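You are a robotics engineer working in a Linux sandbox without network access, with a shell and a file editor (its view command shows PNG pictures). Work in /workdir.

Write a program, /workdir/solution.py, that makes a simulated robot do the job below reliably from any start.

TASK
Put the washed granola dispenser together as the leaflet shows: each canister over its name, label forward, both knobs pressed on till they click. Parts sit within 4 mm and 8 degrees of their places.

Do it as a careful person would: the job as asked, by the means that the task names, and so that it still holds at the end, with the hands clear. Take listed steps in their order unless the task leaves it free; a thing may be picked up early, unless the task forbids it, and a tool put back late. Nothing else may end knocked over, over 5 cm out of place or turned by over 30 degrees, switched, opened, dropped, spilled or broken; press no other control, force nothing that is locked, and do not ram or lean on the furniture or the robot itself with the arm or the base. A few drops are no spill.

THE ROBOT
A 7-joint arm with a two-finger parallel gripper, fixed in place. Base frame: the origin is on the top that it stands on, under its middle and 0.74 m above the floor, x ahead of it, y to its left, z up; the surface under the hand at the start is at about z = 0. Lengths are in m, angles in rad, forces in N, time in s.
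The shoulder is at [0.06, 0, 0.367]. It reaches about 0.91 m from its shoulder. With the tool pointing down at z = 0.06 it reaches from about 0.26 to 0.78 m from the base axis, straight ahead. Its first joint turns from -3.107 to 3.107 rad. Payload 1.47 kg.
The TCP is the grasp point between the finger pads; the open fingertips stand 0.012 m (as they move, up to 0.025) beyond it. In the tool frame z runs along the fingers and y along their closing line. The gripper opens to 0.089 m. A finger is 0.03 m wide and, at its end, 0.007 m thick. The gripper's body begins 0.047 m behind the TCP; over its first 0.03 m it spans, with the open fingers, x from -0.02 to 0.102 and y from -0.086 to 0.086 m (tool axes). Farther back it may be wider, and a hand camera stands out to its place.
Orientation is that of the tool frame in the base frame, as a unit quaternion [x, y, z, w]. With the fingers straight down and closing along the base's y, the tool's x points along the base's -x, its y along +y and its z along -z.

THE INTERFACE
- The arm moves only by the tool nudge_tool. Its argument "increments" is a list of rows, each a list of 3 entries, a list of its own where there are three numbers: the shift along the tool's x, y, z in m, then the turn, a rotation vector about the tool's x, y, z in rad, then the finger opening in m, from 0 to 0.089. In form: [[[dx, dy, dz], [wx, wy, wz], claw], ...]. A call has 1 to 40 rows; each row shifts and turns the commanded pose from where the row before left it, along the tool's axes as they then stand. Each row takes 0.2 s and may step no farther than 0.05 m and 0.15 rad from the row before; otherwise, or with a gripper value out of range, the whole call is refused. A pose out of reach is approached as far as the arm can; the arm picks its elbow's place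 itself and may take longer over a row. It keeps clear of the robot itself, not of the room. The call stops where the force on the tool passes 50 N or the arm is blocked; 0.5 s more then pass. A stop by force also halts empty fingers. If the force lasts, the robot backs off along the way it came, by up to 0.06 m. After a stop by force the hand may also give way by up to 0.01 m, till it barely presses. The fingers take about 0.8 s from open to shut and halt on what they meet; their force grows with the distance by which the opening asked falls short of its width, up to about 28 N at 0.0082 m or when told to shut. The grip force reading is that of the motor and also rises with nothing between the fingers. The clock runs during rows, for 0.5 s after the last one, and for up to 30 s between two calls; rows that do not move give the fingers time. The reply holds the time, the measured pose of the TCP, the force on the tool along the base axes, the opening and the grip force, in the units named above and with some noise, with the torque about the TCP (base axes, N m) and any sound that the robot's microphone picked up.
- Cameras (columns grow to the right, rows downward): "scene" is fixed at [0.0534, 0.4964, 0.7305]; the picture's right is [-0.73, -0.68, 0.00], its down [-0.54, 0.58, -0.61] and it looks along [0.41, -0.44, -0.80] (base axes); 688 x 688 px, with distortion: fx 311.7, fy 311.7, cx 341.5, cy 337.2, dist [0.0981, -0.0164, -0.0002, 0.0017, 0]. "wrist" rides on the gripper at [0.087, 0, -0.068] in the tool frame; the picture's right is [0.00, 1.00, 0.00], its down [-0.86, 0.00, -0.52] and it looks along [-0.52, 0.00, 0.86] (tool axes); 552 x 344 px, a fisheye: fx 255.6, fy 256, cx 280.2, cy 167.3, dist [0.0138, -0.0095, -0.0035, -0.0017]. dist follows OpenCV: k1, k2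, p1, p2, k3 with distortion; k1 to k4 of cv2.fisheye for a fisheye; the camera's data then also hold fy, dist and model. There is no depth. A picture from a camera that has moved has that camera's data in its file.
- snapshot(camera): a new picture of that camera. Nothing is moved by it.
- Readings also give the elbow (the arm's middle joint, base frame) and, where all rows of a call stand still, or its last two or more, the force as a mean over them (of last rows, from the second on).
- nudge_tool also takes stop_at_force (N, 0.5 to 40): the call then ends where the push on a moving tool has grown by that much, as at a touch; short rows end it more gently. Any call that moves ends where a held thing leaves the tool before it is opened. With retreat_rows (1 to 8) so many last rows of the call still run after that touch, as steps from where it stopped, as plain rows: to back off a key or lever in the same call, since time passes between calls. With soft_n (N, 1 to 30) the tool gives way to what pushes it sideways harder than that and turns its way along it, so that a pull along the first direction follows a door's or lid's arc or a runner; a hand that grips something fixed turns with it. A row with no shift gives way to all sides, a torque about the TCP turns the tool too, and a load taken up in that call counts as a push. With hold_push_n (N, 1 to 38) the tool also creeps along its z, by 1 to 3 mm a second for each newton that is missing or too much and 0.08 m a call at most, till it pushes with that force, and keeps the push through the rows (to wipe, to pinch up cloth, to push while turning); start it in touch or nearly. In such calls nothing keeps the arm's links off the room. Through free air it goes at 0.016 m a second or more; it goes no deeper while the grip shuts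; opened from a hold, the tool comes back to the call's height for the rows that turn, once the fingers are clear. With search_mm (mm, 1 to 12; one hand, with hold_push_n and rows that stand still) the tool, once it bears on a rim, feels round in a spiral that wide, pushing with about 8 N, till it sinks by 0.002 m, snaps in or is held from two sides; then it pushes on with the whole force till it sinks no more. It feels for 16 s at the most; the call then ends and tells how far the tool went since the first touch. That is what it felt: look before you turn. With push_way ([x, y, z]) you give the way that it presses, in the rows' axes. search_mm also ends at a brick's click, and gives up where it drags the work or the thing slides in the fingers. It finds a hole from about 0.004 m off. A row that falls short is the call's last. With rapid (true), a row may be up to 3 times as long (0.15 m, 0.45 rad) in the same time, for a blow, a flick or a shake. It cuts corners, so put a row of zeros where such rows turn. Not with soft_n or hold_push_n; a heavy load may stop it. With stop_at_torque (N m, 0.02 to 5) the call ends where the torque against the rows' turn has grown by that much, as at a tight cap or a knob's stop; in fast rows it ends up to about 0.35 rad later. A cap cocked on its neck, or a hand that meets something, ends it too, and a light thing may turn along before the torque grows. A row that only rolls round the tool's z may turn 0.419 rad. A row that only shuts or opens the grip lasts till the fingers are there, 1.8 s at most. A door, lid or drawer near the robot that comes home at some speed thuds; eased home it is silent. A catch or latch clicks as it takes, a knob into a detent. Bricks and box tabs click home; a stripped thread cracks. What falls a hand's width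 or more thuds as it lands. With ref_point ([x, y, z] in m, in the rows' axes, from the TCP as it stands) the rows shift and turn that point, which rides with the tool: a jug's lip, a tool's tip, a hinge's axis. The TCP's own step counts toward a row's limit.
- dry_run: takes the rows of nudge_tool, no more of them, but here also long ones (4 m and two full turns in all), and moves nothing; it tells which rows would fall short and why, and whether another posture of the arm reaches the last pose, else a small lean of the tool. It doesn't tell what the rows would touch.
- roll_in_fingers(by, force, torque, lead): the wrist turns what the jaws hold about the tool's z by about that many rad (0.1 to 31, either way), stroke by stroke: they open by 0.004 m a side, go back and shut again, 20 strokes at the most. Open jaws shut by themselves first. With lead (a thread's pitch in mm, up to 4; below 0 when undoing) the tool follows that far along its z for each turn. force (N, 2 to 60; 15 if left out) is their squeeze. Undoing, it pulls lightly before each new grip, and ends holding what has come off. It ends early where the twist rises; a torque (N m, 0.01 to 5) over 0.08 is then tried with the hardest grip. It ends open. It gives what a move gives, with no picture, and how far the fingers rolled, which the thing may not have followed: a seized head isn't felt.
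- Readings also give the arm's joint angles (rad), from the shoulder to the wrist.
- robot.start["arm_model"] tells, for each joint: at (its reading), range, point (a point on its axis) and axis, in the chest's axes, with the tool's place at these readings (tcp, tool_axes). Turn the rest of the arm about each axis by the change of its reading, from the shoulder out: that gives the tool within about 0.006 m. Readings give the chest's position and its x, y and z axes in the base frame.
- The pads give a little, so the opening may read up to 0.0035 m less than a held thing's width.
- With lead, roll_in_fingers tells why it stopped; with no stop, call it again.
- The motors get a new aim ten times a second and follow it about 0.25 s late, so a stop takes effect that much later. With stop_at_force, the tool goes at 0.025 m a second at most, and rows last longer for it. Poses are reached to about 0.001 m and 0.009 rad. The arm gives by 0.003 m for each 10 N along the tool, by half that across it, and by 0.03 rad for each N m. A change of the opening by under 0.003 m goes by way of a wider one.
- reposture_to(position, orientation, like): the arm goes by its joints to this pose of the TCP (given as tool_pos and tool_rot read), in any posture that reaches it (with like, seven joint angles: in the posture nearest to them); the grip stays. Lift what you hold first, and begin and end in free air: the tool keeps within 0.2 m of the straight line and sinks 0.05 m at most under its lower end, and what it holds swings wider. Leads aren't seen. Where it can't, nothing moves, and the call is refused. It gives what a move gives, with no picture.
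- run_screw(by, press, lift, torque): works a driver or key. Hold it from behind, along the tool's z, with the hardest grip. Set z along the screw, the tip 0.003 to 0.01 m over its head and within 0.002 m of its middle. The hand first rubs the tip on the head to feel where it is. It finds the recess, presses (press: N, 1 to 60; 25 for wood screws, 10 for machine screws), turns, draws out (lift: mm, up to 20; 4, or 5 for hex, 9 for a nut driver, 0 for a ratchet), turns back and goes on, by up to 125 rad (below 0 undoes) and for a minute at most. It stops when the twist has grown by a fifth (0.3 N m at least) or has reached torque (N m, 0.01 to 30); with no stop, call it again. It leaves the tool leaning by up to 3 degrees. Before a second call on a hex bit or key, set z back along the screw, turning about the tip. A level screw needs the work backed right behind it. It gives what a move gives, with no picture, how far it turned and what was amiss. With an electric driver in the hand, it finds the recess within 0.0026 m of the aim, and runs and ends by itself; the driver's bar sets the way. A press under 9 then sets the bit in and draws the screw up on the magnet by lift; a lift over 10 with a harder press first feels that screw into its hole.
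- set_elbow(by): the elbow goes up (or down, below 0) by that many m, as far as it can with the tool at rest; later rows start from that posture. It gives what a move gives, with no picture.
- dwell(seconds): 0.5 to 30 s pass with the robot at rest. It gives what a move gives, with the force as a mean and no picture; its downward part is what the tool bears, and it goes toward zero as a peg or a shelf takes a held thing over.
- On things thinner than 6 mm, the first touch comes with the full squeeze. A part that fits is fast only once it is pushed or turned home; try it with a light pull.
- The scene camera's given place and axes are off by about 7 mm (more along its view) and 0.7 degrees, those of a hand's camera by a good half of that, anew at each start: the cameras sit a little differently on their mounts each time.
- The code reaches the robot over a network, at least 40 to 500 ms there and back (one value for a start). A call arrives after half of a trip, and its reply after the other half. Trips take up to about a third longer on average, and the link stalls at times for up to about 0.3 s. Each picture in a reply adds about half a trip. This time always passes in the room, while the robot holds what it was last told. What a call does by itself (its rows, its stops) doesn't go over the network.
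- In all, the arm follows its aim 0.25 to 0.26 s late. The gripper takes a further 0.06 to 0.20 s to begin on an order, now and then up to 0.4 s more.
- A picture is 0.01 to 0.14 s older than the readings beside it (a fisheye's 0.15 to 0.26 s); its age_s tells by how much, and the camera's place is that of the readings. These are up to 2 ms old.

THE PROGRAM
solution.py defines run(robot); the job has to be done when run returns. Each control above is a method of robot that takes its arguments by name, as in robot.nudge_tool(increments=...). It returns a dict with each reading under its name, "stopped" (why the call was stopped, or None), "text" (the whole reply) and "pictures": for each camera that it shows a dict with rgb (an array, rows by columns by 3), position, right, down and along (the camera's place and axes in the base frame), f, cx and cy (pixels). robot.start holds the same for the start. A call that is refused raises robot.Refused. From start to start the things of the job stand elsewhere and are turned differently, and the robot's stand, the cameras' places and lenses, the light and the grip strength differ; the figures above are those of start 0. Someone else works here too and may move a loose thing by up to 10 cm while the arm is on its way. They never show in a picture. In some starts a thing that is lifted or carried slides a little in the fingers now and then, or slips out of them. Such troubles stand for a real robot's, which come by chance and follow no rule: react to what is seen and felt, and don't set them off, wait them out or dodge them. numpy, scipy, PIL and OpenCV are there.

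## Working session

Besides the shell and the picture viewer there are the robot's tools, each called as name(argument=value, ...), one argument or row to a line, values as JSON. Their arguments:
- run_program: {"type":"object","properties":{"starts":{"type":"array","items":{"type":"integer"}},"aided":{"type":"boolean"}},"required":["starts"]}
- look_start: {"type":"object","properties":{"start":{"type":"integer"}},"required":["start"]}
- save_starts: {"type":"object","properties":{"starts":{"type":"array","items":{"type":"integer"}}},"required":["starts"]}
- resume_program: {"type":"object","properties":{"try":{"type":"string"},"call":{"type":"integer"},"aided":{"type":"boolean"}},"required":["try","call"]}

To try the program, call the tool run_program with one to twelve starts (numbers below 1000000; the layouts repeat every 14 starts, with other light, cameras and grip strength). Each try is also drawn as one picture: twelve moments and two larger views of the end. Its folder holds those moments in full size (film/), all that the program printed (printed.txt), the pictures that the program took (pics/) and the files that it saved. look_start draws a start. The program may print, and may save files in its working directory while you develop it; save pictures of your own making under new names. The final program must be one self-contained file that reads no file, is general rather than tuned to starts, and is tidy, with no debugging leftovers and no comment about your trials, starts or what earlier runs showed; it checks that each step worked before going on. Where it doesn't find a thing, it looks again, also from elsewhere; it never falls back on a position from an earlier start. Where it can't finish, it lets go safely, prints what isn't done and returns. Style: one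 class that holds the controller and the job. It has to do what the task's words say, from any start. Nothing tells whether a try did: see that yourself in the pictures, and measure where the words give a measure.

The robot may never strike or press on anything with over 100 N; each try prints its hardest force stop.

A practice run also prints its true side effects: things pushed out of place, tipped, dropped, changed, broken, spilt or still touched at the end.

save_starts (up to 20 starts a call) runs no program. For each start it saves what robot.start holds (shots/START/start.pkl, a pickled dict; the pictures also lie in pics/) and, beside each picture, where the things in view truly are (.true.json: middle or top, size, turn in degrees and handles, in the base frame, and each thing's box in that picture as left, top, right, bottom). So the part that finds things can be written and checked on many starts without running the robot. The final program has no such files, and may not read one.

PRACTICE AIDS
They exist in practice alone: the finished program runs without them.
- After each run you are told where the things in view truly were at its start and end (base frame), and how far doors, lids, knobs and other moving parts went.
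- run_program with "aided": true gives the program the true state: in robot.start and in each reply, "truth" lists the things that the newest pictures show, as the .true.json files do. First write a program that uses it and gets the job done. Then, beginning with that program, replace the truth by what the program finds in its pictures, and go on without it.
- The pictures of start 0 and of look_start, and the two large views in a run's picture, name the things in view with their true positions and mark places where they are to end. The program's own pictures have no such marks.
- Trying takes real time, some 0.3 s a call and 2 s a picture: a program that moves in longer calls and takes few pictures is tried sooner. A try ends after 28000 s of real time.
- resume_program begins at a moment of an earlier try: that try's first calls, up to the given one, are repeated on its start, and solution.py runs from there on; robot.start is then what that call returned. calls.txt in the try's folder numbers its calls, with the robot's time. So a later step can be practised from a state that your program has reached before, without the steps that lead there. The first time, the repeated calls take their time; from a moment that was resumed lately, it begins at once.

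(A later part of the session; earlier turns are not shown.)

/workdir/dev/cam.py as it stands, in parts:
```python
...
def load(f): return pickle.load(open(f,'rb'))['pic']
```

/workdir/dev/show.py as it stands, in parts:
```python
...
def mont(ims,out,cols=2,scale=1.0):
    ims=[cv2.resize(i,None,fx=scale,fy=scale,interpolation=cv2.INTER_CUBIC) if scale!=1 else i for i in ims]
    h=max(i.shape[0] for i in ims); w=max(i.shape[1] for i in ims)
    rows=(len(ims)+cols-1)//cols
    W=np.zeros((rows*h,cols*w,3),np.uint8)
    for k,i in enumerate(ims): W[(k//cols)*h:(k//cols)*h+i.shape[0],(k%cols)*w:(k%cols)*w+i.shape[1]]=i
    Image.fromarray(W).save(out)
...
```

```bash
cd /workdir; cat dev/h1.py dev/truthlib.py; wc -l runs/009_start0/log.txt; sed -n 60,200p runs/009_start0/log.txt | cut -c1-220
```

```text
LOG=open('log.txt','a',buffering=1)
def log(*a): print(*[np.round(x,4) if isinstance(x,(np.ndarray,float)) else x for x in a],file=LOG)
class Dev(Assembler):
    n=0
    def snap(self,tag,cam='wrist'):
        self.rest()
        r=self.robot.snapshot(camera=cam); pic=dict(r['pictures'][cam]); self.truth=r.get('truth') or []
        rec=dict(pic={k:v for k,v in pic.items() if k!='rgb'},png=cv2.imencode('.png',pic['rgb'])[1].tobytes(),tool=self.tool,opening=self.reading['opening'],truth=self.truth,tag=tag,
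                 things=[(t.kind,t.pose,t.colour) for t in self.things],held=None if not self.held else (self.held.kind,self.held.in_hand),joints=self.joints)
        pickle.dump(rec,open('p%03d_%s.pkl'%(self.n,tag),'wb')); self.n+=1
        return pic
    def tr(self,kind,near):
        c=[t for t in self.truth if KIND[t['name']]==kind]
        if not c: return None
        t=min(c,key=lambda t:np.linalg.norm(np.array(t['centre'])-near))
        return t if np.linalg.norm(np.array(t['centre'])-near)<0.15 else None
    def rel(self,kind,near):
        t=self.tr(kind,near)
        if t: log('   truth',kind,'in stand',1000*transform(inverse(self.stand.pose),t['centre']),'yaw',t['yaw']-np.degrees(yaw_of(self.stand.pose)),'tilt',t['tilt'],t['foot_top_z'])
    def state(self,tag):
        r=self.reading; log('  ',tag,'t',r['t'],'F',r['force'],'op',r['opening'],r['grasp_force'],r['stopped'],[l for l in r['text'].split('\n') if not re.match(r'(t|tool_pos|tool_rot|force|ft_torque|opening|grasp_force|joint angles|elbow|joints allow.*|chest.*):',l)])
    def do(self,thing,side):
        kind=thing.kind; plan=self.plan(thing,side)
        if plan is None: log('NO PLAN',kind); return
        g=plan.grasp; log(kind,side,'lean',np.degrees(g.lean),'cost',plan.cost)
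        self.grip(g.width+g.slack)
        log('  travel',self.travel(plan.pick.path[-1],plan.pick.joints),self.joints-plan.pick.joints)
        self.snap('pick_'+kind)
        t=self.tr(kind,thing.pose[:3,3]); new=thing_from_truth(t).pose
        if gap_between(new,thing.pose)[0]>0.003:
            log('MOVED',gap_between(new,thing.pose)); thing.pose=new; return self.do(thing,side)
        path=plan.pick.path
        self.move(path[2]); self.move(path[1],step=0.005); 
        for i in range(4):
            self.move(path[0],step=0.004); log('   err',1000*(self.tool-path[0])[:3,3],gap_between(self.tool,path[0])[1])
        self.grip(0); self.state('gripped')
        thing.in_hand=inverse(self.tool)@plan.pick.part
        thing.in_hand=inverse(g.tool); self.held=thing
        self.move(path[1],step=0.005); self.move(path[-1]); self.state('lifted')
        self.snap('held_'+kind)
        fit=self.plan_fit(thing,side,thing.in_hand,g.width)
        log('  travel',self.travel(fit.hover,fit.joints),self.joints-fit.joints); self.state('hover')
        self.settle(fit.hover)
        self.snap('hover_'+kind); seat=self.seat(kind,side); self.rel(kind,seat[:3,3])
        tool=seat@fit.spin@inverse(thing.in_hand); way=self.way_out(kind)
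        tool=shifted(tool,way*self.release_height(kind,tool,g.width))
        entry={'spout':0.008,'housing':0.016,'wheel':0.05,'knob':0.022,'canister':0.017,'lid':0.013}[kind]
        self.move(shifted(tool,way*entry),step=0.01); self.settle(shifted(tool,way*entry)); self.snap('entry_'+kind); self.rel(kind,seat[:3,3])
        self.move(shifted(tool,-way*(0 if kind=='spout' else 0.006)),step=0.0015,touch=3); self.state('down')
        log('   above seat',1000*(self.tool-tool)[:3,3]@self.stand.pose[:3,:3],'F',self.rest())
        if kind=='knob':
            self.snap('touch_knob')
            for i in range(12):
                self.move(shifted(self.tool,-way*0.002),step=0.001); self.state('push'); log('   above seat',1000*(self.tool-tool)[:3,3]@self.stand.pose[:3,:3])
                if np.linalg.norm(self.reading['force'])>25: break
        self.grip(g.width+RELEASE[kind]); self.state('released'); self.held=None
        thing.pose=seat@fit.spin; self.fitted[kind,side]=thing
        self.move(shifted(self.tool,way*0.03),step=0.008); self.move(shifted(tool,way*HOVER[kind]))
        self.snap('done_'+kind); self.rel(kind,seat[:3,3])
    def run(self):
        self.things=[thing_from_truth(t) for t in self.robot.start['truth']]
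        self.stand=[t for t in self.things if t.kind=='stand'][0]; self.wall=self.stand.pose@pose((0,0.38,0))
        if not any(t.kind=='leaflet' for t in self.things): self.things.append(SimpleNamespace(kind='leaflet',pose=self.stand.pose@pose((0.38,0.18,0)),colour=None))
        for kind in STEPS:
            parts=sorted([t for t in self.things if t.kind==kind],key=lambda t:(t.colour=='green',(inverse(self.stand.pose)@t.pose)[0,3]))
            for side,t in zip((-1,1),parts): self.do(t,side)
def run(robot): Dev(robot).run()
import re,json,pickle
KIND={'black spout':'spout','wheel housing':'housing','paddle wheel':'wheel','ribbed knob':'knob','granola canister':'canister','muesli canister':'canister','canister lid':'lid','dispenser stand':'stand','leaflet':'leaflet'}
def thing_from_truth(t):
    k=KIND[t['name']]; c=np.array(t['centre']); T=pose((c[0],c[1],0),Z*np.radians(t['yaw']))
    if k=='wheel': T=T@pose((0,0.010,WHEEL_AXIS_HEIGHT))
    if k=='leaflet': T=T@pose((0,-0.0965,0))
    return SimpleNamespace(kind=k,pose=T,colour={'granola canister':'orange','muesli canister':'green'}.get(t['name']),in_hand=None)
def offline_truth(i):
    T={}
    for c in ['scene','wrist']:
        for t in json.load(open(f'/workdir/shots/{i}/pics/000_{c}.true.json'))['things']: T[(t['name'],tuple(t['centre']))]=t
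    th=[thing_from_truth(t) for t in T.values()]
    if not any(t.kind=='stand' for t in th):
        th.append(thing_from_truth(dict(name='dispenser stand',**{2:dict(centre=[0.5,-0.171,0],yaw=180),12:dict(centre=[0.4,0.171,0],yaw=0)}[i])))
    st=[t for t in th if t.kind=='stand'][0]
    if not any(t.kind=='leaflet' for t in th):
        th.append(SimpleNamespace(kind='leaflet',pose=st.pose@pose((0.38,0.18,0)),colour=None))
    return th
232 runs/009_start0/log.txt
   truth housing in stand [ 72.  -2. 210.] yaw 180.0 tilt 0 [0.185, 0.235]
   truth housing in stand [ 72.  -2. 164.] yaw 180.0 tilt 0 [0.138, 0.189]
   down t 218.3 F [0.0, -1.0, 0.9] op 0.0582 27.4 stopped in row 11: the force on the tool changed by as much as was asked; the commanded pose now lies on the row's line, as far along as the tool got ["stopped in row 11:
   above seat [0.2 0.5 2.2] F [ 0.  -0.5 -0.4]
   released t 221.6 F [0.4, -0.2, 0.6] op 0.0706 0.1 None ['mean force: [-0.02, -0.21, 0.2]']
   truth housing in stand [ 71.  -2. 150.] yaw 180.0 tilt 0 [0.125, 0.175]
wheel -1 lean 0.0 cost 0.0817
  travel True [ 0.0045  0.0039 -0.005  -0.0074  0.005   0.0089 -0.0013]
   err [-0.0837 -0.8642 -0.1906] 0.0023
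   err [-0.1837 -0.2642 -0.2906] 0.0121
   err [-0.1837  0.4358 -0.0906] 0.003
   err [-0.2837  0.4358  0.8094] 0.003
   gripped t 248.1 F [0.0, 0.4, 0.3] op 0.0002 15.5 None ['mean force: [0.04, -0.02, -0.17]']
   lifted t 251.3 F [-0.1, 0.6, 0.1] op 0.0002 15.4 None []
  travel True [ 0.0158  0.0021 -0.019  -0.0042  0.005   0.0035 -0.0055]
   hover t 259.4 F [0.9, -1.0, -0.6] op 0.0002 15.7 None []
   down t 283.0 F [0.1, -0.1, 0.9] op 0.0002 15.4 None []
   above seat [ 0.5     1.     -6.6906] F [ 0.8 -0.2  0.5]
   released t 286.4 F [-0.4, 0.4, -0.1] op 0.0264 0.1 None ['mean force: [-0.02, 0.02, -0.07]']
wheel 1 lean 16.0 cost 0.3975
  travel True [-0.0036 -0.0028  0.003   0.004   0.0054 -0.0026 -0.0043]
   err [ 7.28    0.3908 18.739 ] 0.0238
   err [ 7.58    1.5908 16.739 ] 0.0333
   err [ 6.78    1.9908 12.939 ] 0.0216
   err [ 6.88    1.6908 12.339 ] 0.0268
   gripped t 314.2 F [0.9, 0.1, 0.5] op 0.0001 20.5 None ['mean force: [0.12, 0.12, 0.41]', 'stops so far: 3, the hardest at 59 N']
   lifted t 317.3 F [0.3, 0.5, -0.1] op 0.0001 20.3 None ['stops so far: 3, the hardest at 59 N']
  travel True [ 0.0642  0.0007 -0.063   0.0017  0.0015 -0.0003  0.0009]
   hover t 325.6 F [-0.6, 0.0, 0.0] op 0.0001 20.6 None ['stops so far: 3, the hardest at 59 N']
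   down t 350.9 F [0.0, 0.3, -0.1] op 0.0001 20.4 None ['stops so far: 3, the hardest at 59 N']
   above seat [-0.8    -0.6917 -6.261 ] F [ 0.2  0.2 -0.6]
   released t 354.3 F [0.3, 0.0, -0.4] op 0.0267 0.1 None ['mean force: [0.1, -0.02, 0.1]', 'stops so far: 3, the hardest at 59 N']
knob -1 lean 55.0 cost 1.1999
  travel True [ 0.0026  0.0024  0.002  -0.0028  0.0102 -0.0029 -0.0087]
   err [ 0.8431 -0.3862 -0.0578] 0.01
   err [0.4431 0.6138 0.0422] 0.0059
   err [-0.4569 -0.0862  0.8422] 0.0087
   err [ 0.1431 -0.5862  0.0422] 0.0045
   gripped t 385.1 F [0.4, 0.4, 0.7] op 0.0339 27.8 None ['mean force: [0.07, -0.05, 0.19]', 'stops so far: 3, the hardest at 59 N']
   lifted t 388.5 F [0.3, -0.3, -0.1] op 0.0339 27.6 None ['stops so far: 3, the hardest at 59 N']
  travel True [-0.0028  0.0018  0.003  -0.0071  0.0036  0.0045 -0.0047]
   hover t 396.6 F [0.3, 0.2, -0.2] op 0.0339 27.7 None ['stops so far: 3, the hardest at 59 N']
   truth knob in stand [ -72. -110.  150.] yaw 360.0 tilt 89 [0.127, 0.172]
   truth knob in stand [-72. -70. 149.] yaw 0.0 tilt 89 [0.126, 0.171]
   down t 415.8 F [-0.4, 0.4, 0.4] op 0.0339 27.9 stopped in row 19: the force on the tool changed by as much as was asked; the commanded pose now lies on the row's line, as far along as the tool got ['stops so far: 3, t
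   above seat [0.1    2.4578 1.0143] F [ 0.6  0.1 -1.2]
   push t 420.7 F [0.6, 2.8, -0.2] op 0.0339 27.5 None ['stops so far: 3, the hardest at 59 N']
   above seat [0.     2.3578 0.9143]
   push t 422.2 F [-1.2, 5.1, 0.6] op 0.0339 27.5 None ['stops so far: 3, the hardest at 59 N']
   above seat [-0.3     2.4578  0.5143]
   push t 423.8 F [0.5, 7.5, 0.4] op 0.0339 28.2 None ['stops so far: 3, the hardest at 59 N']
   above seat [-0.4     2.6578  0.6143]
   push t 425.3 F [-1.4, 8.0, 0.2] op 0.0339 27.4 None ['stops so far: 3, the hardest at 59 N']
   above seat [-0.4     2.6578  0.7143]
   push t 426.8 F [-2.1, 8.8, 3.2] op 0.0339 28.4 None ['stops so far: 3, the hardest at 59 N']
   above seat [-1.4     4.1578  2.0143]
   push t 428.3 F [-1.3, 10.5, 4.0] op 0.0339 28.6 None ['stops so far: 3, the hardest at 59 N']
   above seat [-1.8     6.0578  2.7143]
   push t 429.9 F [-0.7, 10.2, 5.1] op 0.0339 27.7 None ['stops so far: 3, the hardest at 59 N']
   above seat [-2.      6.5578  2.9143]
   push t 431.4 F [-1.2, 11.6, 3.7] op 0.0339 27.9 None ['stops so far: 3, the hardest at 59 N']
   above seat [-2.2     7.0578  2.9143]
   push t 432.7 F [-1.0, 12.3, 6.1] op 0.0339 27.6 None ['stops so far: 3, the hardest at 59 N']
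   above seat [-2.3     8.8578  3.3143]
   push t 434.2 F [-1.2, 13.2, 7.8] op 0.0339 27.7 None ['stops so far: 3, the hardest at 59 N']
   above seat [-2.8    10.2578  3.6143]
   push t 435.9 F [-1.5, 12.5, 7.3] op 0.0339 27.9 None ['stops so far: 3, the hardest at 59 N']
   above seat [-2.8    12.3578  4.1143]
   push t 437.4 F [-2.3, 12.6, 7.4] op 0.0339 27.4 None ['stops so far: 3, the hardest at 59 N']
   above seat [-3.     14.1578  4.3143]
   released t 439.8 F [-0.5, -0.5, -1.0] op 0.0492 0.0 None ['mean force: [-0.06, 0.2, 0.15]', 'heard: thud', 'stops so far: 3, the hardest at 59 N']
knob 1 lean 40.0 cost 1.3946
  travel True [-0.0311 -0.0002  0.033  -0.0003 -0.0051  0.0002  0.0067]
   err [ 0.5263 -0.1758 -0.0338] 0.0022
   err [-0.2737  0.5242  0.1662] 0.0025
   err [ 0.3263 -0.1758  0.1662] 0.01
   err [ 0.1263 -0.4758 -0.7338] 0.0022
   gripped t 467.3 F [0.8, -0.5, 1.2] op 0.0342 27.8 None ['mean force: [0.03, 0.14, 0.22]', 'stops so far: 3, the hardest at 59 N']
   lifted t 470.5 F [0.3, 0.4, -0.2] op 0.0342 27.7 None ['stops so far: 3, the hardest at 59 N']
  travel True [ 0.2735  0.017  -0.284   0.0127  0.094  -0.0674 -0.0537]
   hover t 479.5 F [0.5, 0.2, 0.2] op 0.0342 27.6 None ['stops so far: 3, the hardest at 59 N']
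   truth knob in stand [  72. -110.  149.] yaw 359.0 tilt 90 [0.127, 0.171]
   truth knob in stand [ 72. -70. 149.] yaw 360.0 tilt 90 [0.127, 0.171]
   down t 497.9 F [0.0, 3.1, 0.2] op 0.0342 28.1 None ['stops so far: 3, the hardest at 59 N']
   above seat [ 0.3     3.1338 -1.6602] F [-1.1  2.8  0. ]
   push t 502.9 F [-2.2, 6.1, 0.8] op 0.0342 28.1 None ['stops so far: 3, the hardest at 59 N']
   above seat [-0.2     3.4338 -1.4602]
   push t 504.4 F [-2.1, 7.5, 2.0] op 0.0335 28.1 None ['stops so far: 3, the hardest at 59 N']
   above seat [-0.7     4.5338 -0.4602]
   push t 505.9 F [-1.0, 8.9, 3.1] op 0.0335 27.6 None ['stops so far: 3, the hardest at 59 N']
   above seat [-1.1     5.5338 -0.2602]
   push t 507.4 F [-0.1, 8.1, 2.9] op 0.0335 27.4 None ['stops so far: 3, the hardest at 59 N']
   above seat [-1.5     6.6338  0.4398]
   push t 509.0 F [-1.9, 10.8, 4.2] op 0.0335 27.3 None ['stops so far: 3, the hardest at 59 N']
   above seat [-1.7     7.0338  0.5398]
   push t 510.5 F [-1.1, 12.8, 5.1] op 0.0335 27.6 None ['stops so far: 3, the hardest at 59 N']
   above seat [-1.8     7.2338  0.4398]
   push t 512.0 F [-3.5, 14.5, 6.1] op 0.0335 28.0 None ['stops so far: 3, the hardest at 59 N']
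   above seat [-1.9     8.0338  1.1398]
   push t 513.5 F [-2.1, 14.9, 7.2] op 0.0335 27.8 None ['stops so far: 3, the hardest at 59 N']
   above seat [-2.2     8.7338  1.3398]
   push t 515.1 F [-1.9, 16.3, 8.2] op 0.0335 27.5 None ['stops so far: 3, the hardest at 59 N']
   above seat [-2.7    10.2338  1.8398]
   push t 516.6 F [-3.9, 16.0, 9.0] op 0.0335 27.9 None ['stops so far: 3, the hardest at 59 N']
   above seat [-2.8    11.6338  2.5398]
   push t 518.1 F [-2.2, 17.0, 8.6] op 0.0335 27.7 None ['stops so far: 3, the hardest at 59 N']
   above seat [-3.     13.2338  2.5398]
   push t 519.7 F [-1.1, 13.1, 7.4] op 0.0335 27.7 None ['stops so far: 3, the hardest at 59 N']
   above seat [-3.4    18.6338  2.1398]
   released t 521.8 F [-0.7, 0.3, -0.1] op 0.0492 0.0 None ['mean force: [-0.3, -0.14, -0.08]', 'heard: thud', 'stops so far: 3, the hardest at 59 N']
canister -1 lean 16.0 cost 0.4466
  travel True [ 0.0043  0.0088 -0.009  -0.0168  0.0081  0.0133 -0.0022]
   err [-0.4158 -0.2683  0.3339] 0.0061
   err [-0.2158  0.0317  0.7339] 0.0039
   err [-0.3158 -0.8683 -0.9661] 0.0039
   err [-0.4158 -0.2683 -0.2661] 0.0063
   gripped t 553.8 F [-0.9, -0.5, 0.3] op 0.0028 25.5 None ['mean force: [-0.22, -0.04, 0.13]', 'stops so far: 3, the hardest at 59 N']
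   lifted t 557.1 F [0.1, -0.3, -0.7] op 0.0028 25.1 None ['stops so far: 3, the hardest at 59 N']
  travel True [ 0.0266  0.0012 -0.037   0.0009  0.0181 -0.0053 -0.0121]
   hover t 564.5 F [0.4, 0.7, -1.8] op 0.0028 25.0 None ['stops so far: 3, the hardest at 59 N']
   truth canister in stand [-73.   1. 282.] yaw 0.0 tilt 1 [0.214, 0.351]
   truth canister in stand [-73.  -1. 248.] yaw 360.0 tilt 0 [0.18, 0.315]
   down t 586.3 F [0.1, 0.4, -1.0] op 0.0028 25.5 stopped in row 16: the force on the tool changed by as much as was asked; the commanded pose now lies on the row's line, as far along as the tool got ['stops so far: 3, t
   above seat [-0.2     0.3099 -4.5661] F [-0.3 -0.1 -0.2]
   released t 589.5 F [-0.2, -0.1, -0.9] op 0.0227 0.0 None ['mean force: [0.23, 0.04, 0.06]', 'stops so far: 3, the hardest at 59 N']
canister 1 lean 0.0 cost 0.1456
  travel True [ 0.0292 -0.0007 -0.028   0.0007 -0.0102 -0.0036  0.0094]
   err [ 1.3963  0.0978 -0.2   ] 0.0057
   err [-0.4037  0.2978 -0.6   ] 0.0057
   err [-0.2037  0.2978  0.1   ] 0.0085
   err [-0.1037 -0.6022  0.3   ] 0.0037
   gripped t 617.4 F [0.2, 0.6, 0.3] op 0.0028 25.4 None ['mean force: [0.31, -0.17, 0.13]', 'stops so far: 3, the hardest at 59 N']
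   lifted t 620.8 F [-0.5, 0.4, -2.8] op 0.0028 24.7 None ['stops so far: 3, the hardest at 59 N']
  travel True [-0.1293 -0.0009  0.129  -0.0008 -0.0051  0.0021  0.0045]
   hover t 626.9 F [0.6, -0.1, -1.0] op 0.0028 25.5 None ['stops so far: 3, the hardest at 59 N']
   truth canister in stand [ 72.  -3. 283.] yaw 0.0 tilt 0 [0.215, 0.35]
   truth canister in stand [ 73.   2. 247.] yaw 360.0 tilt 7 [0.173, 0.321]
   down t 646.2 F [-1.3, -0.2, -0.1] op 0.0025 25.2 stopped in row 3: the force on the tool changed by as much as was asked; the commanded pose now lies on the row's line, as far along as the tool got ['stops so far: 3, 
   above seat [ 0.4 -0.2 16.2] F [-0.9 -1.4 -0.3]
   released t 649.6 F [0.2, 0.3, 1.4] op 0.0231 0.1 None ['mean force: [-0.31, -0.2, 0.25]', 'stops so far: 3, the hardest at 59 N']
   truth canister in stand [ 74.   1. 244.] yaw 357.0 tilt 11 [0.165, 0.322]
```

```bash
cd /workdir; sed -n 200,232p runs/009_start0/log.txt | cut -c1-200; ls runs/009_start0 runs/009_start0/film runs/009_start0/pics | head -120; cat dev/show.py dev/cam.py
```

```text
   truth canister in stand [ 74.   1. 244.] yaw 357.0 tilt 11 [0.165, 0.322]
lid -1 lean 48.0 cost 1.7632
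  travel True [ 0.0171  0.0025 -0.03   -0.0045  0.024  -0.0067  0.0005]
   err [-3.7408  4.0337 -4.4336] 0.0318
   err [-0.3408 -1.2663 -0.8336] 0.0051
   err [ 0.6592 -0.4663 -0.0336] 0.0068
   err [-0.3408  0.2337  0.1664] 0.0036
   gripped t 680.5 F [0.1, -0.1, 0.7] op 0.023 28.0 None ['mean force: [0.08, -0.04, 0.16]', 'stops so far: 4, the hardest at 59 N']
   lifted t 684.0 F [0.4, -0.3, -0.1] op 0.023 27.7 None ['stops so far: 4, the hardest at 59 N']
  travel True [ 0.0944  0.0006 -0.098  -0.0007  0.0083 -0.0068 -0.0035]
   hover t 694.6 F [0.5, -0.9, -0.2] op 0.023 28.2 None ['stops so far: 4, the hardest at 59 N']
   truth lid in stand [-70.  -4. 356.] yaw 92.0 tilt 1 [0.339, 0.373]
   truth lid in stand [-71.  -4. 317.] yaw 92.0 tilt 1 [0.3, 0.333]
   down t 715.2 F [0.0, 0.6, -0.4] op 0.023 27.5 None ['stops so far: 4, the hardest at 59 N']
   above seat [ 0.4811 -0.6586 -4.1336] F [ 0.1  0.1 -0.4]
   released t 718.5 F [0.4, -0.1, 0.3] op 0.0383 0.1 None ['mean force: [-0.1, 0.05, -0.18]', 'heard: thud', 'stops so far: 4, the hardest at 59 N']
   truth lid in stand [-69. -11. 153.] yaw 93.0 tilt 20 [0.119, 0.186]
lid 1 lean 24.0 cost 0.4995
  travel True [ 0.0532  0.0038 -0.049  -0.0039 -0.0047  0.0037  0.0074]
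   err [ 0.3206 -0.3833 -0.3826] 0.0043
   err [ 0.2206 -0.2833 -0.3826] 0.0062
   err [-0.4794  0.3167  0.5174] 0.0062
   err [-0.3794  0.3167  0.4174] 0.0043
   gripped t 748.7 F [-0.6, -0.8, 0.1] op 0.023 28.4 None ['mean force: [-0.03, 0.08, 0.55]', 'stops so far: 4, the hardest at 59 N']
   lifted t 751.9 F [0.3, -0.7, -0.4] op 0.023 27.7 None ['stops so far: 4, the hardest at 59 N']
  travel True [-0.0055  0.0009  0.007   0.0011 -0.0024 -0.0013  0.0045]
   hover t 761.4 F [-0.3, -0.3, 0.0] op 0.0228 27.8 None ['stops so far: 4, the hardest at 59 N']
   truth lid in stand [ 72.  -2. 355.] yaw 274.0 tilt 0 [0.339, 0.371]
   truth lid in stand [ 71.   1. 327.] yaw 275.0 tilt 9 [0.301, 0.353]
   down t 780.1 F [0.1, -0.1, 1.8] op 0.0242 27.7 stopped in row 3: the force on the tool changed by as much as was asked; the commanded pose now lies on the row's line, as far along as the tool got [
   above seat [-1.78    1.4111 18.1174] F [ 0.4 -0.2  1.3]
   released t 783.4 F [-0.8, 0.3, 1.3] op 0.0375 0.0 None ['mean force: [0.0, 0.32, 0.66]', 'stops so far: 5, the hardest at 59 N']
   truth lid in stand [ 71.  -1. 327.] yaw 275.0 tilt 10 [0.3, 0.354]
runs/009_start0:
calls.txt
film
film.png
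log.txt
p000_pick_spout.pkl
p001_held_spout.pkl
p002_hover_spout.pkl
p003_entry_spout.pkl
p004_done_spout.pkl
p005_pick_spout.pkl
p006_held_spout.pkl
p007_hover_spout.pkl
p008_entry_spout.pkl
p009_done_spout.pkl
p010_pick_housing.pkl
p011_held_housing.pkl
p012_hover_housing.pkl
p013_entry_housing.pkl
p014_done_housing.pkl
p015_pick_housing.pkl
p016_held_housing.pkl
p017_hover_housing.pkl
p018_entry_housing.pkl
p019_done_housing.pkl
p020_pick_wheel.pkl
p021_held_wheel.pkl
p022_hover_wheel.pkl
p023_entry_wheel.pkl
p024_done_wheel.pkl
p025_pick_wheel.pkl
p026_held_wheel.pkl
p027_hover_wheel.pkl
p028_entry_wheel.pkl
p029_done_wheel.pkl
p030_pick_knob.pkl
p031_held_knob.pkl
p032_hover_knob.pkl
p033_entry_knob.pkl
p034_touch_knob.pkl
p035_done_knob.pkl
p036_pick_knob.pkl
p037_held_knob.pkl
p038_hover_knob.pkl
p039_entry_knob.pkl
p040_touch_knob.pkl
p041_done_knob.pkl
p042_pick_canister.pkl
p043_held_canister.pkl
p044_hover_canister.pkl
p045_entry_canister.pkl
p046_done_canister.pkl
p047_pick_canister.pkl
p048_held_canister.pkl
p049_hover_canister.pkl
p050_entry_canister.pkl
p051_done_canister.pkl
p052_pick_lid.pkl
p053_held_lid.pkl
p054_hover_lid.pkl
p055_entry_lid.pkl
p056_done_lid.pkl
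p057_pick_lid.pkl
p058_held_lid.pkl
p059_hover_lid.pkl
p060_entry_lid.pkl
p061_done_lid.pkl
pics
printed.txt
solution.py

runs/009_start0/film:
00_0s.png
01_38s.png
02_61s.png
03_98s.png
04_140s.png
05_198s.png
06_248s.png
07_351s.png
08_489s.png
09_638s.png
10_709s.png
11_789s.png

runs/009_start0/pics:
000_scene.json
000_scene.png
000_wrist.json
000_wrist.png
006_wrist.json
006_wrist.png
020_wrist.json
020_wrist.png
031_wrist.json
031_wrist.png
041_wrist.json
041_wrist.png
050_wrist.json
050_wrist.png
055_wrist.json
055_wrist.png
068_wrist.json
068_wrist.png
079_wrist.json
079_wrist.png
089_wrist.json
089_wrist.png
097_wrist.json
097_wrist.png
104_wrist.json
104_wrist.png
117_wrist.json
117_wrist.png
123_wrist.json
123_wrist.png
130_wrist.json
130_wrist.png
138_wrist.json
138_wrist.png
import sys,pickle,numpy as np,cv2
from PIL import Image
def mont(ims,out,cols=2,scale=1.0):
    ims=[cv2.resize(i,None,fx=scale,fy=scale,interpolation=cv2.INTER_CUBIC) if scale!=1 else i for i in ims]
    h=max(i.shape[0] for i in ims); w=max(i.shape[1] for i in ims)
    rows=(len(ims)+cols-1)//cols
    W=np.zeros((rows*h,cols*w,3),np.uint8)
    for k,i in enumerate(ims): W[(k//cols)*h:(k//cols)*h+i.shape[0],(k%cols)*w:(k%cols)*w+i.shape[1]]=i
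    Image.fromarray(W).save(out)
if __name__=='__main__':
    out,cols,scale=sys.argv[1],int(sys.argv[2]),float(sys.argv[3])
    ims=[]
    for f in sys.argv[4:]:
        im=pickle.load(open(f,'rb'))['pic']['rgb'] if f.endswith('pkl') else np.array(Image.open(f).convert('RGB'))
        if im.shape[0]==344: im=im[::-1,::-1].copy()
        ims.append(im)
    mont(ims,out,cols,scale)
import numpy as np,cv2,pickle
def project(pic,P):
    P=np.asarray(P,float); R=np.array([pic['right'],pic['down'],pic['along']])
    c=(P-pic['position'])@R.T; k=pic['dist']
    if pic['model']=='fisheye':
        r=np.hypot(c[...,0],c[...,1])+1e-12; th=np.arctan2(r,c[...,2]); t2=th*th
        s=th*(1+t2*(k[0]+t2*(k[1]+t2*(k[2]+t2*k[3]))))/r
        x,y=c[...,0]*s,c[...,1]*s
    else:
        a,b=c[...,0]/c[...,2],c[...,1]/c[...,2]; r2=a*a+b*b; g=1+r2*(k[0]+r2*(k[1]+r2*k[4]))
        x=a*g+2*k[2]*a*b+k[3]*(r2+2*a*a); y=b*g+k[2]*(r2+2*b*b)+2*k[3]*a*b
    return np.stack([pic['f']*x+pic['cx'],pic['fy']*y+pic['cy']],-1)
def crop(pic,P,size=0.1,out=440):
    uv=project(pic,P); d=np.linalg.norm(np.asarray(P)-pic['position']); h=size/2/d*pic['f']
    s=out/(2*h)
    sg=-1 if pic['model']=='fisheye' else 1
    M=np.array([[sg*s,0,out/2-sg*s*uv[0]],[0,sg*s,out/2-sg*s*uv[1]]])
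    return cv2.warpAffine(pic['rgb'],M,(out,out),flags=cv2.INTER_CUBIC),M
def load(f): return pickle.load(open(f,'rb'))['pic']
```

```bash
cd /workdir; cat dev/fit.py dev/models.py
```

```text
import numpy as np,cv2,pickle
from scipy.spatial.transform import Rotation as Rot
from scipy.optimize import least_squares
from scipy.ndimage import map_coordinates, gaussian_filter1d
from cam import project,crop,load
def corrected(pic,he):
    R=np.array([pic['right'],pic['down'],pic['along']]).T
    q=dict(pic); q['position']=np.array(pic['position'])+R@he[:3]
    R=R@Rot.from_rotvec(he[3:6]).as_matrix(); q['right'],q['down'],q['along']=R.T
    if len(he)>6: q['f']=pic['f']*(1+he[6]); q['fy']=pic['fy']*(1+he[6])
    return q
def plane(pic,o,ex,ey,w,h,res=0.00025):
    xs=np.arange(-w/2,w/2,res); ys=np.arange(h/2,-h/2,-res)
    P=np.array(o)+xs[None,:,None]*np.array(ex)+ys[:,None,None]*np.array(ey)
    uv=project(pic,P).astype(np.float32)
    return cv2.remap(pic['rgb'],uv[...,0],uv[...,1],cv2.INTER_CUBIC),xs,ys
def grid(im,xs,ys,step=0.01,gam=0.7,x0=0,y0=0):
    im=(255*(im/255.)**gam).astype(np.uint8); ov=im.copy(); xs=xs+x0; ys=ys+y0
    for k in range(int(np.ceil(xs[0]/step)),int(xs[-1]//step)+1):
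        c=int(round((k*step-xs[0])/(xs[1]-xs[0]))); cv2.line(ov,(c,0),(c,len(ys)),(255,255,0),1)
        cv2.putText(im,str(int(round(k*step*1000))),(c+1,10),0,0.35,(255,0,255),1);cv2.putText(ov,str(int(round(k*step*1000))),(c+1,10),0,0.35,(255,0,255),1)
    for k in range(int(np.ceil(ys[-1]/step)),int(ys[0]//step)+1):
        c=int(round((k*step-ys[0])/(ys[1]-ys[0]))); cv2.line(ov,(0,c),(len(xs),c),(255,255,0),1)
        cv2.putText(im,str(int(round(k*step*1000))),(0,c-1),0,0.35,(255,0,255),1);cv2.putText(ov,str(int(round(k*step*1000))),(0,c-1),0,0.35,(255,0,255),1)
    return cv2.addWeighted(im,0.75,ov,0.25,0)
def unproject(pic,uv):
    uv=np.asarray(uv,float); x=(uv[...,0]-pic['cx'])/pic['f']; y=(uv[...,1]-pic['cy'])/pic['fy']; k=pic['dist']
    rd=np.hypot(x,y)+1e-12; th=rd.copy()
    for i in range(10):
        t2=th*th; th=rd/(1+t2*(k[0]+t2*(k[1]+t2*(k[2]+t2*k[3]))))
    d=np.stack([x/rd*np.sin(th),y/rd*np.sin(th),np.cos(th)],-1)
    return d@np.array([pic['right'],pic['down'],pic['along']])
def seg(a,b,kind='step',step=4.):
    a,b=np.array(a,float),np.array(b,float); return (a,b,kind)
def rect(x0,x1,y0,y1,z,kind='step',cut=1.5):
    return [seg([x0+cut,y0,z],[x1-cut,y0,z],kind),seg([x1,y0+cut,z],[x1,y1-cut,z],kind),seg([x1-cut,y1,z],[x0+cut,y1,z],kind),seg([x0,y1-cut,z],[x0,y0+cut,z],kind)]
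def vrect(x0,x1,y,z0,z1,kind='step',cut=1.5):
    return [seg([x0+cut,y,z0],[x1-cut,y,z0],kind),seg([x1,y,z0+cut],[x1,y,z1-cut],kind),seg([x1-cut,y,z1],[x0+cut,y,z1],kind),seg([x0,y,z1-cut],[x0,y,z0+cut],kind)]
def box(x0,x1,y0,y1,z0,z1): return np.array([[x0,y0,z0],[x1,y1,z1]],float)
def hidden(P,c,boxes,eps=0.6):
    d=c-P; L=np.linalg.norm(d,axis=1); d=d/L[:,None]; h=np.zeros(len(P),bool)
    for b in boxes:
        t0=(b[0]+0.05-P)/d; t1=(b[1]-0.05-P)/d
        a=np.minimum(t0,t1).max(1); e=np.maximum(t0,t1).min(1)
        h|=(e>np.maximum(a,0)+0.02)&(e>eps)
    return h
def rz(a): return Rot.from_euler('z',a).as_matrix()
def handmask():
    m=np.ones((344,552),np.uint8)
    for poly in ([(150,344),(205,305),(165,205),(150,200),(140,235),(120,270),(60,290),(20,344)],):
        pass
    m[:]=1; m[316:]=0
    cv2.fillPoly(m,[np.array([(130,344),(205,316),(190,290),(182,235),(168,200),(148,200),(125,265),(95,275),(40,330),(40,344)])+[10,0]],0)
    cv2.fillPoly(m,[np.array([(400,344),(370,316),(368,235),(385,200),(405,200),(430,265),(460,275),(520,330),(520,344)])],0)
    yy,xx=np.mgrid[:344,:552]; m[np.hypot(xx-280,yy-167)>268]=0
    return cv2.erode(m,np.ones((7,7),np.uint8))>0
HM=handmask()
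def feat(pic,gamma):
    return ((pic['rgb']/255.)**gamma).astype(np.float32)
def measure(img,uv,n,kind,rng):
    s=np.arange(-rng-3,rng+3.01,0.25); t=np.stack([-n[:,1],n[:,0]],1)
    pr=0
    for o in (-1,0,1):
        g=(uv[:,None]+s[None,:,None]*n[:,None]+o*t[:,None]).astype(np.float32)
        pr=pr+cv2.remap(img,g[...,0],g[...,1],cv2.INTER_CUBIC)/3
    d1=np.linalg.norm(gaussian_filter1d(pr,2.5,axis=1,order=1),axis=2)*4
    d2=gaussian_filter1d(pr.mean(2),4,axis=1,order=2)*16*1.7
    r=np.where((kind=='step')[:,None],d1,np.where((kind=='bright')[:,None],-d2,d2))
    pk=np.zeros_like(r,bool); pk[:,1:-1]=(r[:,1:-1]>r[:,:-2])&(r[:,1:-1]>=r[:,2:]); pk&=np.abs(s)<=rng
    sc=np.where(pk,r*np.exp(-0.5*(s/(0.7*rng))**2),0); k=np.clip(sc.argmax(1),1,len(s)-2); i=np.arange(len(k))
    a,b,c=r[i,k-1],r[i,k],r[i,k+1]
    off=s[k]+0.25*0.5*(a-c)/np.minimum(a-2*b+c,-1e-9)
    return off,sc[i,k]/(pr.mean((1,2))+0.02)
class Problem:
    """objs: list of (model fn, prefix, [pic indices]); params in a dict (mm, deg)"""
    def __init__(s,pics,objs,par,gamma=1.0):
        s.pics,s.objs,s.par=pics,objs,dict(par); s.img=[feat(p,gamma) for p in pics]; s.cnt={}
    def world(s,par,oi):
        fn,pre,_=s.objs[oi]; E,B=fn(par)
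        if oi not in s.cnt: s.cnt[oi]=[max(1,int(np.linalg.norm(b-a)/3)) for a,b,k in E]
        P=np.concatenate([a+(b-a)*((np.arange(n)+.5)/n)[:,None] for (a,b,k),n in zip(E,s.cnt[oi])])
        T=np.concatenate([np.tile((b-a)/np.linalg.norm(b-a),(n,1)) for (a,b,k),n in zip(E,s.cnt[oi])])
        K=np.concatenate([[k]*n for (a,b,k),n in zip(E,s.cnt[oi])])
        R=rz(np.radians(par[pre+'a'])); o=np.array([par[pre+'x'],par[pre+'y'],par.get('z0',0)])
        return P,T,K,B,R,o
    def he(s,par): return np.array([par.get('h%d'%i,0) for i in range(7)])/1000
    def run(s,free,rngs=(5,3,2,1.5,1.5),prior={}):
        for rng in rngs:
            obs=[]; Q=[corrected(p,s.he(s.par)) for p in s.pics]
            for oi,(fn,pre,ids) in enumerate(s.objs):
                P,T,K,B,R,o=s.world(s.par,oi)
                for k in ids:
                    q=Q[k]; c=R.T@(q['position']*1000-o)
                    uv=project(q,(P@R.T+o)/1000); t=project(q,((P+T*.5)@R.T+o)/1000)-uv; t/=np.linalg.norm(t,axis=1)[:,None]; n=np.stack([-t[:,1],t[:,0]],1)
                    ok=~hidden(P,c,B)&(uv[:,0]>5)&(uv[:,0]<546)&(uv[:,1]>5)&(uv[:,1]<338)
                    ok[ok]=HM[uv[ok,1].astype(int),uv[ok,0].astype(int)]
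                    i=np.flatnonzero(ok)
                    if not len(i): continue
                    off,st=measure(s.img[k],uv[i],n[i],K[i],rng); g=st>0.025
                    obs.append((oi,k,i[g],uv[i][g]+n[i][g]*off[g,None],n[i][g],np.minimum(st[g]/0.15,1)**.5))
            def res(x,w=True):
                par=dict(s.par); par.update(zip(free,x)); Q=[corrected(p,s.he(par)) for p in s.pics]
                W=[s.world(par,oi) for oi in range(len(s.objs))]
                out=[((project(Q[k],(W[oi][0][i]@W[oi][4].T+W[oi][5])/1000)-m)*n).sum(1)*(wt if w else 1) for oi,k,i,m,n,wt in obs]
                return np.concatenate(out+[(x-x0)*0.05])
            x0=np.array([s.par.get(f,0.) for f in free],float)
            sol=least_squares(res,x0,loss='cauchy',f_scale=0.3 if rng<3 else 1,max_nfev=12,diff_step=None)
            s.par.update(zip(free,sol.x)); s.obs=obs
        print('n',len(sol.fun),'med',round(np.median(np.abs(res(sol.x,False))),3),' '.join('%s=%.2f'%(f,s.par[f]) for f in free))
    def draw(s,k,centre,size,out=600):
        q=corrected(s.pics[k],s.he(s.par)); im,M=crop(q,centre,size,out); im=(255*(im/255.)**0.7).astype(np.uint8)
        for oi,kk,i,m,n,wt in s.obs:
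            if kk!=k: continue
            P,T,K,B,R,o=s.world(s.par,oi); ok=~hidden(P,R.T@(q['position']*1000-o),B)
            for u in project(q,(P[ok]@R.T+o)/1000)@M[:,:2].T+M[:,2]: cv2.circle(im,tuple(np.round(u*4).astype(int)),5,(255,0,255),-1,cv2.LINE_AA,2)
        return im
from fit import *
PAR=dict(bw=145,bd=73,bh=12,gx=72.5,gw=45,gy0=-53,gy1=40,gz=13,sy=-42,sp=12,cx=72.5,cy=-1,co=32,ct=135,cb=100,lw=30,l0=103,l1=127,ly=-35,zl=110,li=26,tw=15,tz=159,ty=32,
 so=29,st=38,sf=28,si=24,sb=15,sbi=13,ho=27.5,ht=50,hb=29,slz=24,slw=4.5,slt=8)
def stand(p):
    g=type('g',(),p); E=[];B=[box(-g.bw,g.bw,-g.bd,g.bd,0,g.bh),box(-17,17,35,66,0,122),box(-98,98,33,52,108,122)]
    E+=rect(-g.bw,g.bw,-g.bd,g.bd,g.bh,cut=6)+rect(-g.bw,g.bw,-g.bd,g.bd,0,cut=6)
    for s in (-1,1):
        x=s*g.gx; E+=rect(x-g.gw,x+g.gw,g.gy0,g.gy1,g.gz)
        E+=[seg([x-30,g.sy+k*g.sp,g.gz],[x+30,g.sy+k*g.sp,g.gz],'dark') for k in range(7)]
        x=s*g.cx; y=g.cy; o=g.co
        E+=rect(x-o,x+o,y-o,y+o,g.ct,'bright')[:2]+rect(x-o,x+o,y-o,y+o,g.ct,'bright')[3:]
        E+=rect(x-o-1,x+o+1,y-o-1,y+o+1,g.cb)
        E+=rect(x-g.li,x+g.li,y-g.li,y+g.li,g.zl)
        E+=vrect(x-g.lw,x+g.lw,g.ly,g.l0,g.l1)
        E+=vrect(x-g.tw,x+g.tw,g.ty,g.ct,g.tz)[1:]
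        for d in (-1,1):
            B+=[box(x+d*o-1,x+d*o+1,y-o,y+o,g.cb,g.ct),box(x-o,x+o,y+d*o-1,y+d*o+1,g.cb,g.ct)]
            B+=[box(*sorted([x+d*o,x+d*g.li]),y-o,y+o,g.cb,g.zl),box(x-o,x+o,*sorted([y+d*o,y+d*g.li]),g.cb,g.zl)]
        B+=[box(x-g.tw,x+g.tw,g.ty,g.ty+2,g.ct,g.tz)]
    return E,B
def spout(p):
    g=type('g',(),p)
    E=rect(-g.so,g.so,-g.so,g.so,g.st,cut=3)+rect(-g.so,g.so,-g.so,g.so,g.sf,cut=3)+rect(-g.si,g.si,-g.si,g.si,g.st,cut=3)+rect(-g.sbi,g.sbi,-g.sbi,g.sbi,0,cut=3)+rect(-g.sb,g.sb,-g.sb,g.sb,0,cut=3)
    B=[]
    for z0,z1,i,o in [(g.sf,g.st,g.si,g.so)]+[(g.sf*k/6,g.sf*(k+1)/6,g.sbi+(g.si-g.sbi)*(k+1)/6,g.sb+(g.si-g.sbi)*k/6+0.3) for k in range(6)]:
        for d in (-1,1): B+=[box(*sorted([d*i,d*o]),-o,o,z0,z1),box(-o,o,*sorted([d*i,d*o]),z0,z1)]
    return E,B
def housing(p):
    g=type('g',(),p); o=g.ho; E=rect(-g.hb,g.hb,-g.hb,g.hb,0);B=[]
    for d in (-1,1):
        E+=[seg([d*o,-o+2,g.ht],[d*o,o-2,g.ht],'bright')]
        B+=[box(d*o-1.5,d*o+1.5,-o-1.5,o+1.5,0,g.ht),box(-o,o,d*o-1.5,d*o+1.5,0,g.slz)]
        E+=[seg([-3,d*o,g.slz],[3,d*o,g.slz],'bright')]
        for e in (-1,1):
            E+=[seg([e*10,d*o,g.ht],[e*25,d*o,g.ht],'bright'),seg([e*g.hb,d*g.hb,3],[e*g.hb,d*g.hb,47]),seg([e*g.slw,d*o,g.slz+2],[e*g.slw,d*o,g.slz+11])]
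            B+=[box(*sorted([e*g.slw,e*o]),d*o-1.5,d*o+1.5,0,g.slz+13),box(*sorted([e*8,e*o]),d*o-1.5,d*o+1.5,0,g.ht)]
    return E,B
PAR2=dict(kw=52,kt=135,kf=48,kn=32.5,kz=12,ko=24,kz2=15,kl=40,kl0=70,kl1=115,kly=-52.5,
 dw=52,dt=11.5,db=8,dp=48,dk=11,dz=31,dz2=29,
 wr=22,w0=-14,w1=34,ws0=-39.5,ws1=39.5,wsr=3.5,wz=19.5, nr=17.5,nc=11,nt=21,nz=18)
def ring(r,z,n=24,kind='step'):
    a=np.linspace(0,2*np.pi,n+1); r=r/np.cos(np.pi/n)
    return [seg([r*np.cos(a[i]),r*np.sin(a[i]),z],[r*np.cos(a[i+1]),r*np.sin(a[i+1]),z],kind) for i in range(n)]
def canister(p):
    g=type('g',(),p)
    E=rect(-g.kw,g.kw,-g.kw,g.kw,g.kt,cut=8)+rect(-g.kw,g.kw,-g.kw,g.kw,g.kf,cut=8)+rect(-g.kn,g.kn,-g.kn,g.kn,0,cut=4)+rect(-g.ko,g.ko,-g.ko,g.ko,g.kz2,cut=4)+vrect(-g.kl,g.kl,g.kly,g.kl0,g.kl1)
    for a in (-1,1):
        for b in (-1,1): E+=[seg([a*(g.kw-2),b*(g.kw-2),g.kf+3],[a*(g.kw-2),b*(g.kw-2),g.kt-3])]
    return E,[]
def lid(p):
    g=type('g',(),p)
    E=rect(-g.dw,g.dw,-g.dw,g.dw,g.dt,cut=9)+rect(-g.dw,g.dw,-g.dw,g.dw,g.db,cut=9)+rect(-g.dp,g.dp,-g.dp,g.dp,0,cut=9)+ring(g.dk,g.dz,12)+ring(g.dk,g.dt,12)
    return E,[box(-g.dw,g.dw,-g.dw,g.dw,g.db,g.dt),box(-g.dp,g.dp,-g.dp,g.dp,0,g.db),box(-9,9,-9,9,0,g.dz-1)]
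def wheel(p):
    g=type('g',(),p); E=[]
    for k in range(4):
        c,s=np.cos(k*np.pi/3),np.sin(k*np.pi/3)
        E+=[seg([g.wr*c,g.w0+2,g.wz+g.wr*s],[g.wr*c,g.w1-2,g.wz+g.wr*s])]
        for y in (g.w0,g.w1): E+=[seg([10*c,y,g.wz+10*s],[20*c,y,g.wz+20*s])]
    E+=[seg([-1.6,y,g.wz],[1.6,y,g.wz]) for y in (g.ws0,g.ws1)]
    return E,[box(-20,20,g.w0,g.w1,g.wz-.5,g.wz-.1),box(-10,10,g.w0+1,g.w1-1,g.wz,g.wz+12)]
```

```bash
cd /workdir; cat > dev/pv.py <<'E'
import sys,pickle,numpy as np,cv2
sys.path.insert(0,'/workdir/dev')
from show import mont
def loadrec(f):
    r=pickle.load(open(f,'rb')); r['pic']=dict(r['pic']); r['pic']['rgb']=cv2.imdecode(np.frombuffer(r['png'],np.uint8),1); return r
if __name__=='__main__':
    out,cols,scale=sys.argv[1],int(sys.argv[2]),float(sys.argv[3]); ims=[]
    for f in sys.argv[4:]:
        im=loadrec(f)['pic']['rgb']
        if im.shape[0]==344: im=im[::-1,::-1].copy()
        im=im.copy(); cv2.putText(im,f.split('/')[-1][:-4],(4,338),0,0.45,(255,255,0),1); ims.append(im)
    mont(ims,out,cols,scale)
E
cd runs/009_start0; python ../../dev/pv.py /workdir/v/a.png 2 1.4 p020* p021* p025* p026*; python - <<'E'
import sys; sys.path.insert(0,'/workdir/dev')
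from pv import *
import glob
for f in sorted(glob.glob('p0[12]*.pkl')):
    r=loadrec(f)
    print(f,np.round(r['tool'][:3,3],3),[(t['name'][:6],t['centre'],t['yaw'],t['tilt']) for t in r['truth'] if 'paddle' in t['name']])
E
grep -n "" calls.txt | sed -n 125,160p | cut -c1-200
```

```text
p010_pick_housing.pkl [ 0.645 -0.355  0.152] [('paddle', [0.687, 0.029, 0.02], -159.0, 90), ('paddle', [0.342, 0.068, 0.02], -157.0, 90)]
p011_held_housing.pkl [ 0.646 -0.358  0.153] [('paddle', [0.687, 0.029, 0.02], -159.0, 90), ('paddle', [0.342, 0.068, 0.02], -157.0, 90)]
p012_hover_housing.pkl [ 0.622 -0.119  0.237] [('paddle', [0.687, 0.029, 0.02], -159.0, 90), ('paddle', [0.342, 0.068, 0.02], -157.0, 90)]
p013_entry_housing.pkl [ 0.622 -0.119  0.19 ] [('paddle', [0.687, 0.029, 0.02], -159.0, 90), ('paddle', [0.342, 0.068, 0.02], -157.0, 90)]
p014_done_housing.pkl [ 0.621 -0.12   0.235] [('paddle', [0.687, 0.029, 0.02], -159.0, 90), ('paddle', [0.342, 0.068, 0.02], -157.0, 90)]
p015_pick_housing.pkl [ 0.5   -0.249  0.162] [('paddle', [0.687, 0.029, 0.02], -159.0, 90), ('paddle', [0.342, 0.068, 0.02], -157.0, 90)]
p016_held_housing.pkl [ 0.5   -0.249  0.164] [('paddle', [0.687, 0.029, 0.02], -159.0, 90), ('paddle', [0.342, 0.068, 0.02], -157.0, 90)]
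p017_hover_housing.pkl [ 0.478 -0.119  0.246] [('paddle', [0.687, 0.029, 0.02], -159.0, 90), ('paddle', [0.342, 0.068, 0.02], -157.0, 90)]
p018_entry_housing.pkl [ 0.478 -0.118  0.2  ] [('paddle', [0.687, 0.029, 0.02], -159.0, 90), ('paddle', [0.342, 0.068, 0.02], -157.0, 90)]
p019_done_housing.pkl [ 0.477 -0.119  0.245] [('paddle', [0.687, 0.029, 0.02], -159.0, 90), ('paddle', [0.342, 0.068, 0.02], -157.0, 90)]
p020_pick_wheel.pkl [0.691 0.02  0.156] [('paddle', [0.687, 0.029, 0.02], -159.0, 90), ('paddle', [0.342, 0.068, 0.02], -157.0, 90)]
p021_held_wheel.pkl [0.691 0.022 0.156] [('paddle', [0.6, 0.08, 0.02], -157.0, 90), ('paddle', [0.342, 0.068, 0.02], -157.0, 90)]
p022_hover_wheel.pkl [ 0.622 -0.119  0.26 ] [('paddle', [0.6, 0.08, 0.02], -157.0, 90), ('paddle', [0.342, 0.068, 0.02], -157.0, 90)]
p023_entry_wheel.pkl [ 0.622 -0.119  0.233] [('paddle', [0.6, 0.08, 0.02], -157.0, 90), ('paddle', [0.342, 0.068, 0.02], -157.0, 90)]
p024_done_wheel.pkl [ 0.622 -0.118  0.259] [('paddle', [0.6, 0.08, 0.02], -157.0, 90), ('paddle', [0.342, 0.068, 0.02], -157.0, 90)]
p025_pick_wheel.pkl [0.347 0.056 0.159] [('paddle', [0.6, 0.08, 0.02], -157.0, 90), ('paddle', [0.342, 0.068, 0.02], -157.0, 90)]
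p026_held_wheel.pkl [0.348 0.057 0.159] [('paddle', [0.6, 0.08, 0.02], -157.0, 90), ('paddle', [0.345, 0.064, 0.02], -157.0, 90)]
p027_hover_wheel.pkl [ 0.478 -0.121  0.263] [('paddle', [0.6, 0.08, 0.02], -157.0, 90), ('paddle', [0.345, 0.064, 0.02], -157.0, 90)]
p028_entry_wheel.pkl [ 0.478 -0.122  0.236] [('paddle', [0.6, 0.08, 0.02], -157.0, 90), ('paddle', [0.345, 0.064, 0.02], -157.0, 90)]
p029_done_wheel.pkl [ 0.477 -0.123  0.263] [('paddle', [0.6, 0.08, 0.02], -157.0, 90), ('paddle', [0.345, 0.064, 0.02], -157.0, 90)]
125:125 190.1 s nudge_tool
126:126 191.6 s nudge_tool
127:127 193.4 s nudge_tool
128:128 194.8 s dwell
129:129 195.2 s snapshot
130:130 197.5 s reposture_to
131:131 200.1 s reposture_to
132:132 201.2 s nudge_tool
133:133 202.5 s nudge_tool
134:134 203.6 s nudge_tool
135:135 205.0 s dwell
136:136 205.4 s snapshot
137:137 207.6 s nudge_tool
138:138 208.7 s nudge_tool
139:139 209.8 s nudge_tool
140:140 210.9 s nudge_tool
141:141 212.0 s nudge_tool
142:142 213.2 s nudge_tool
143:143 214.6 s dwell
144:144 215.0 s snapshot
145:145 218.3 s nudge_tool
146:146 219.7 s dwell
147:147 221.6 s nudge_tool
148:148 223.3 s nudge_tool
149:149 224.7 s nudge_tool
150:150 226.1 s dwell
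151:151 226.5 s snapshot
152:152 230.1 s nudge_tool
153:153 233.2 s reposture_to
154:154 235.1 s reposture_to
155:155 236.5 s dwell
156:156 236.9 s snapshot
157:157 238.7 s nudge_tool
158:158 240.9 s nudge_tool
159:159 242.6 s nudge_tool
160:160 243.7 s nudge_tool
```

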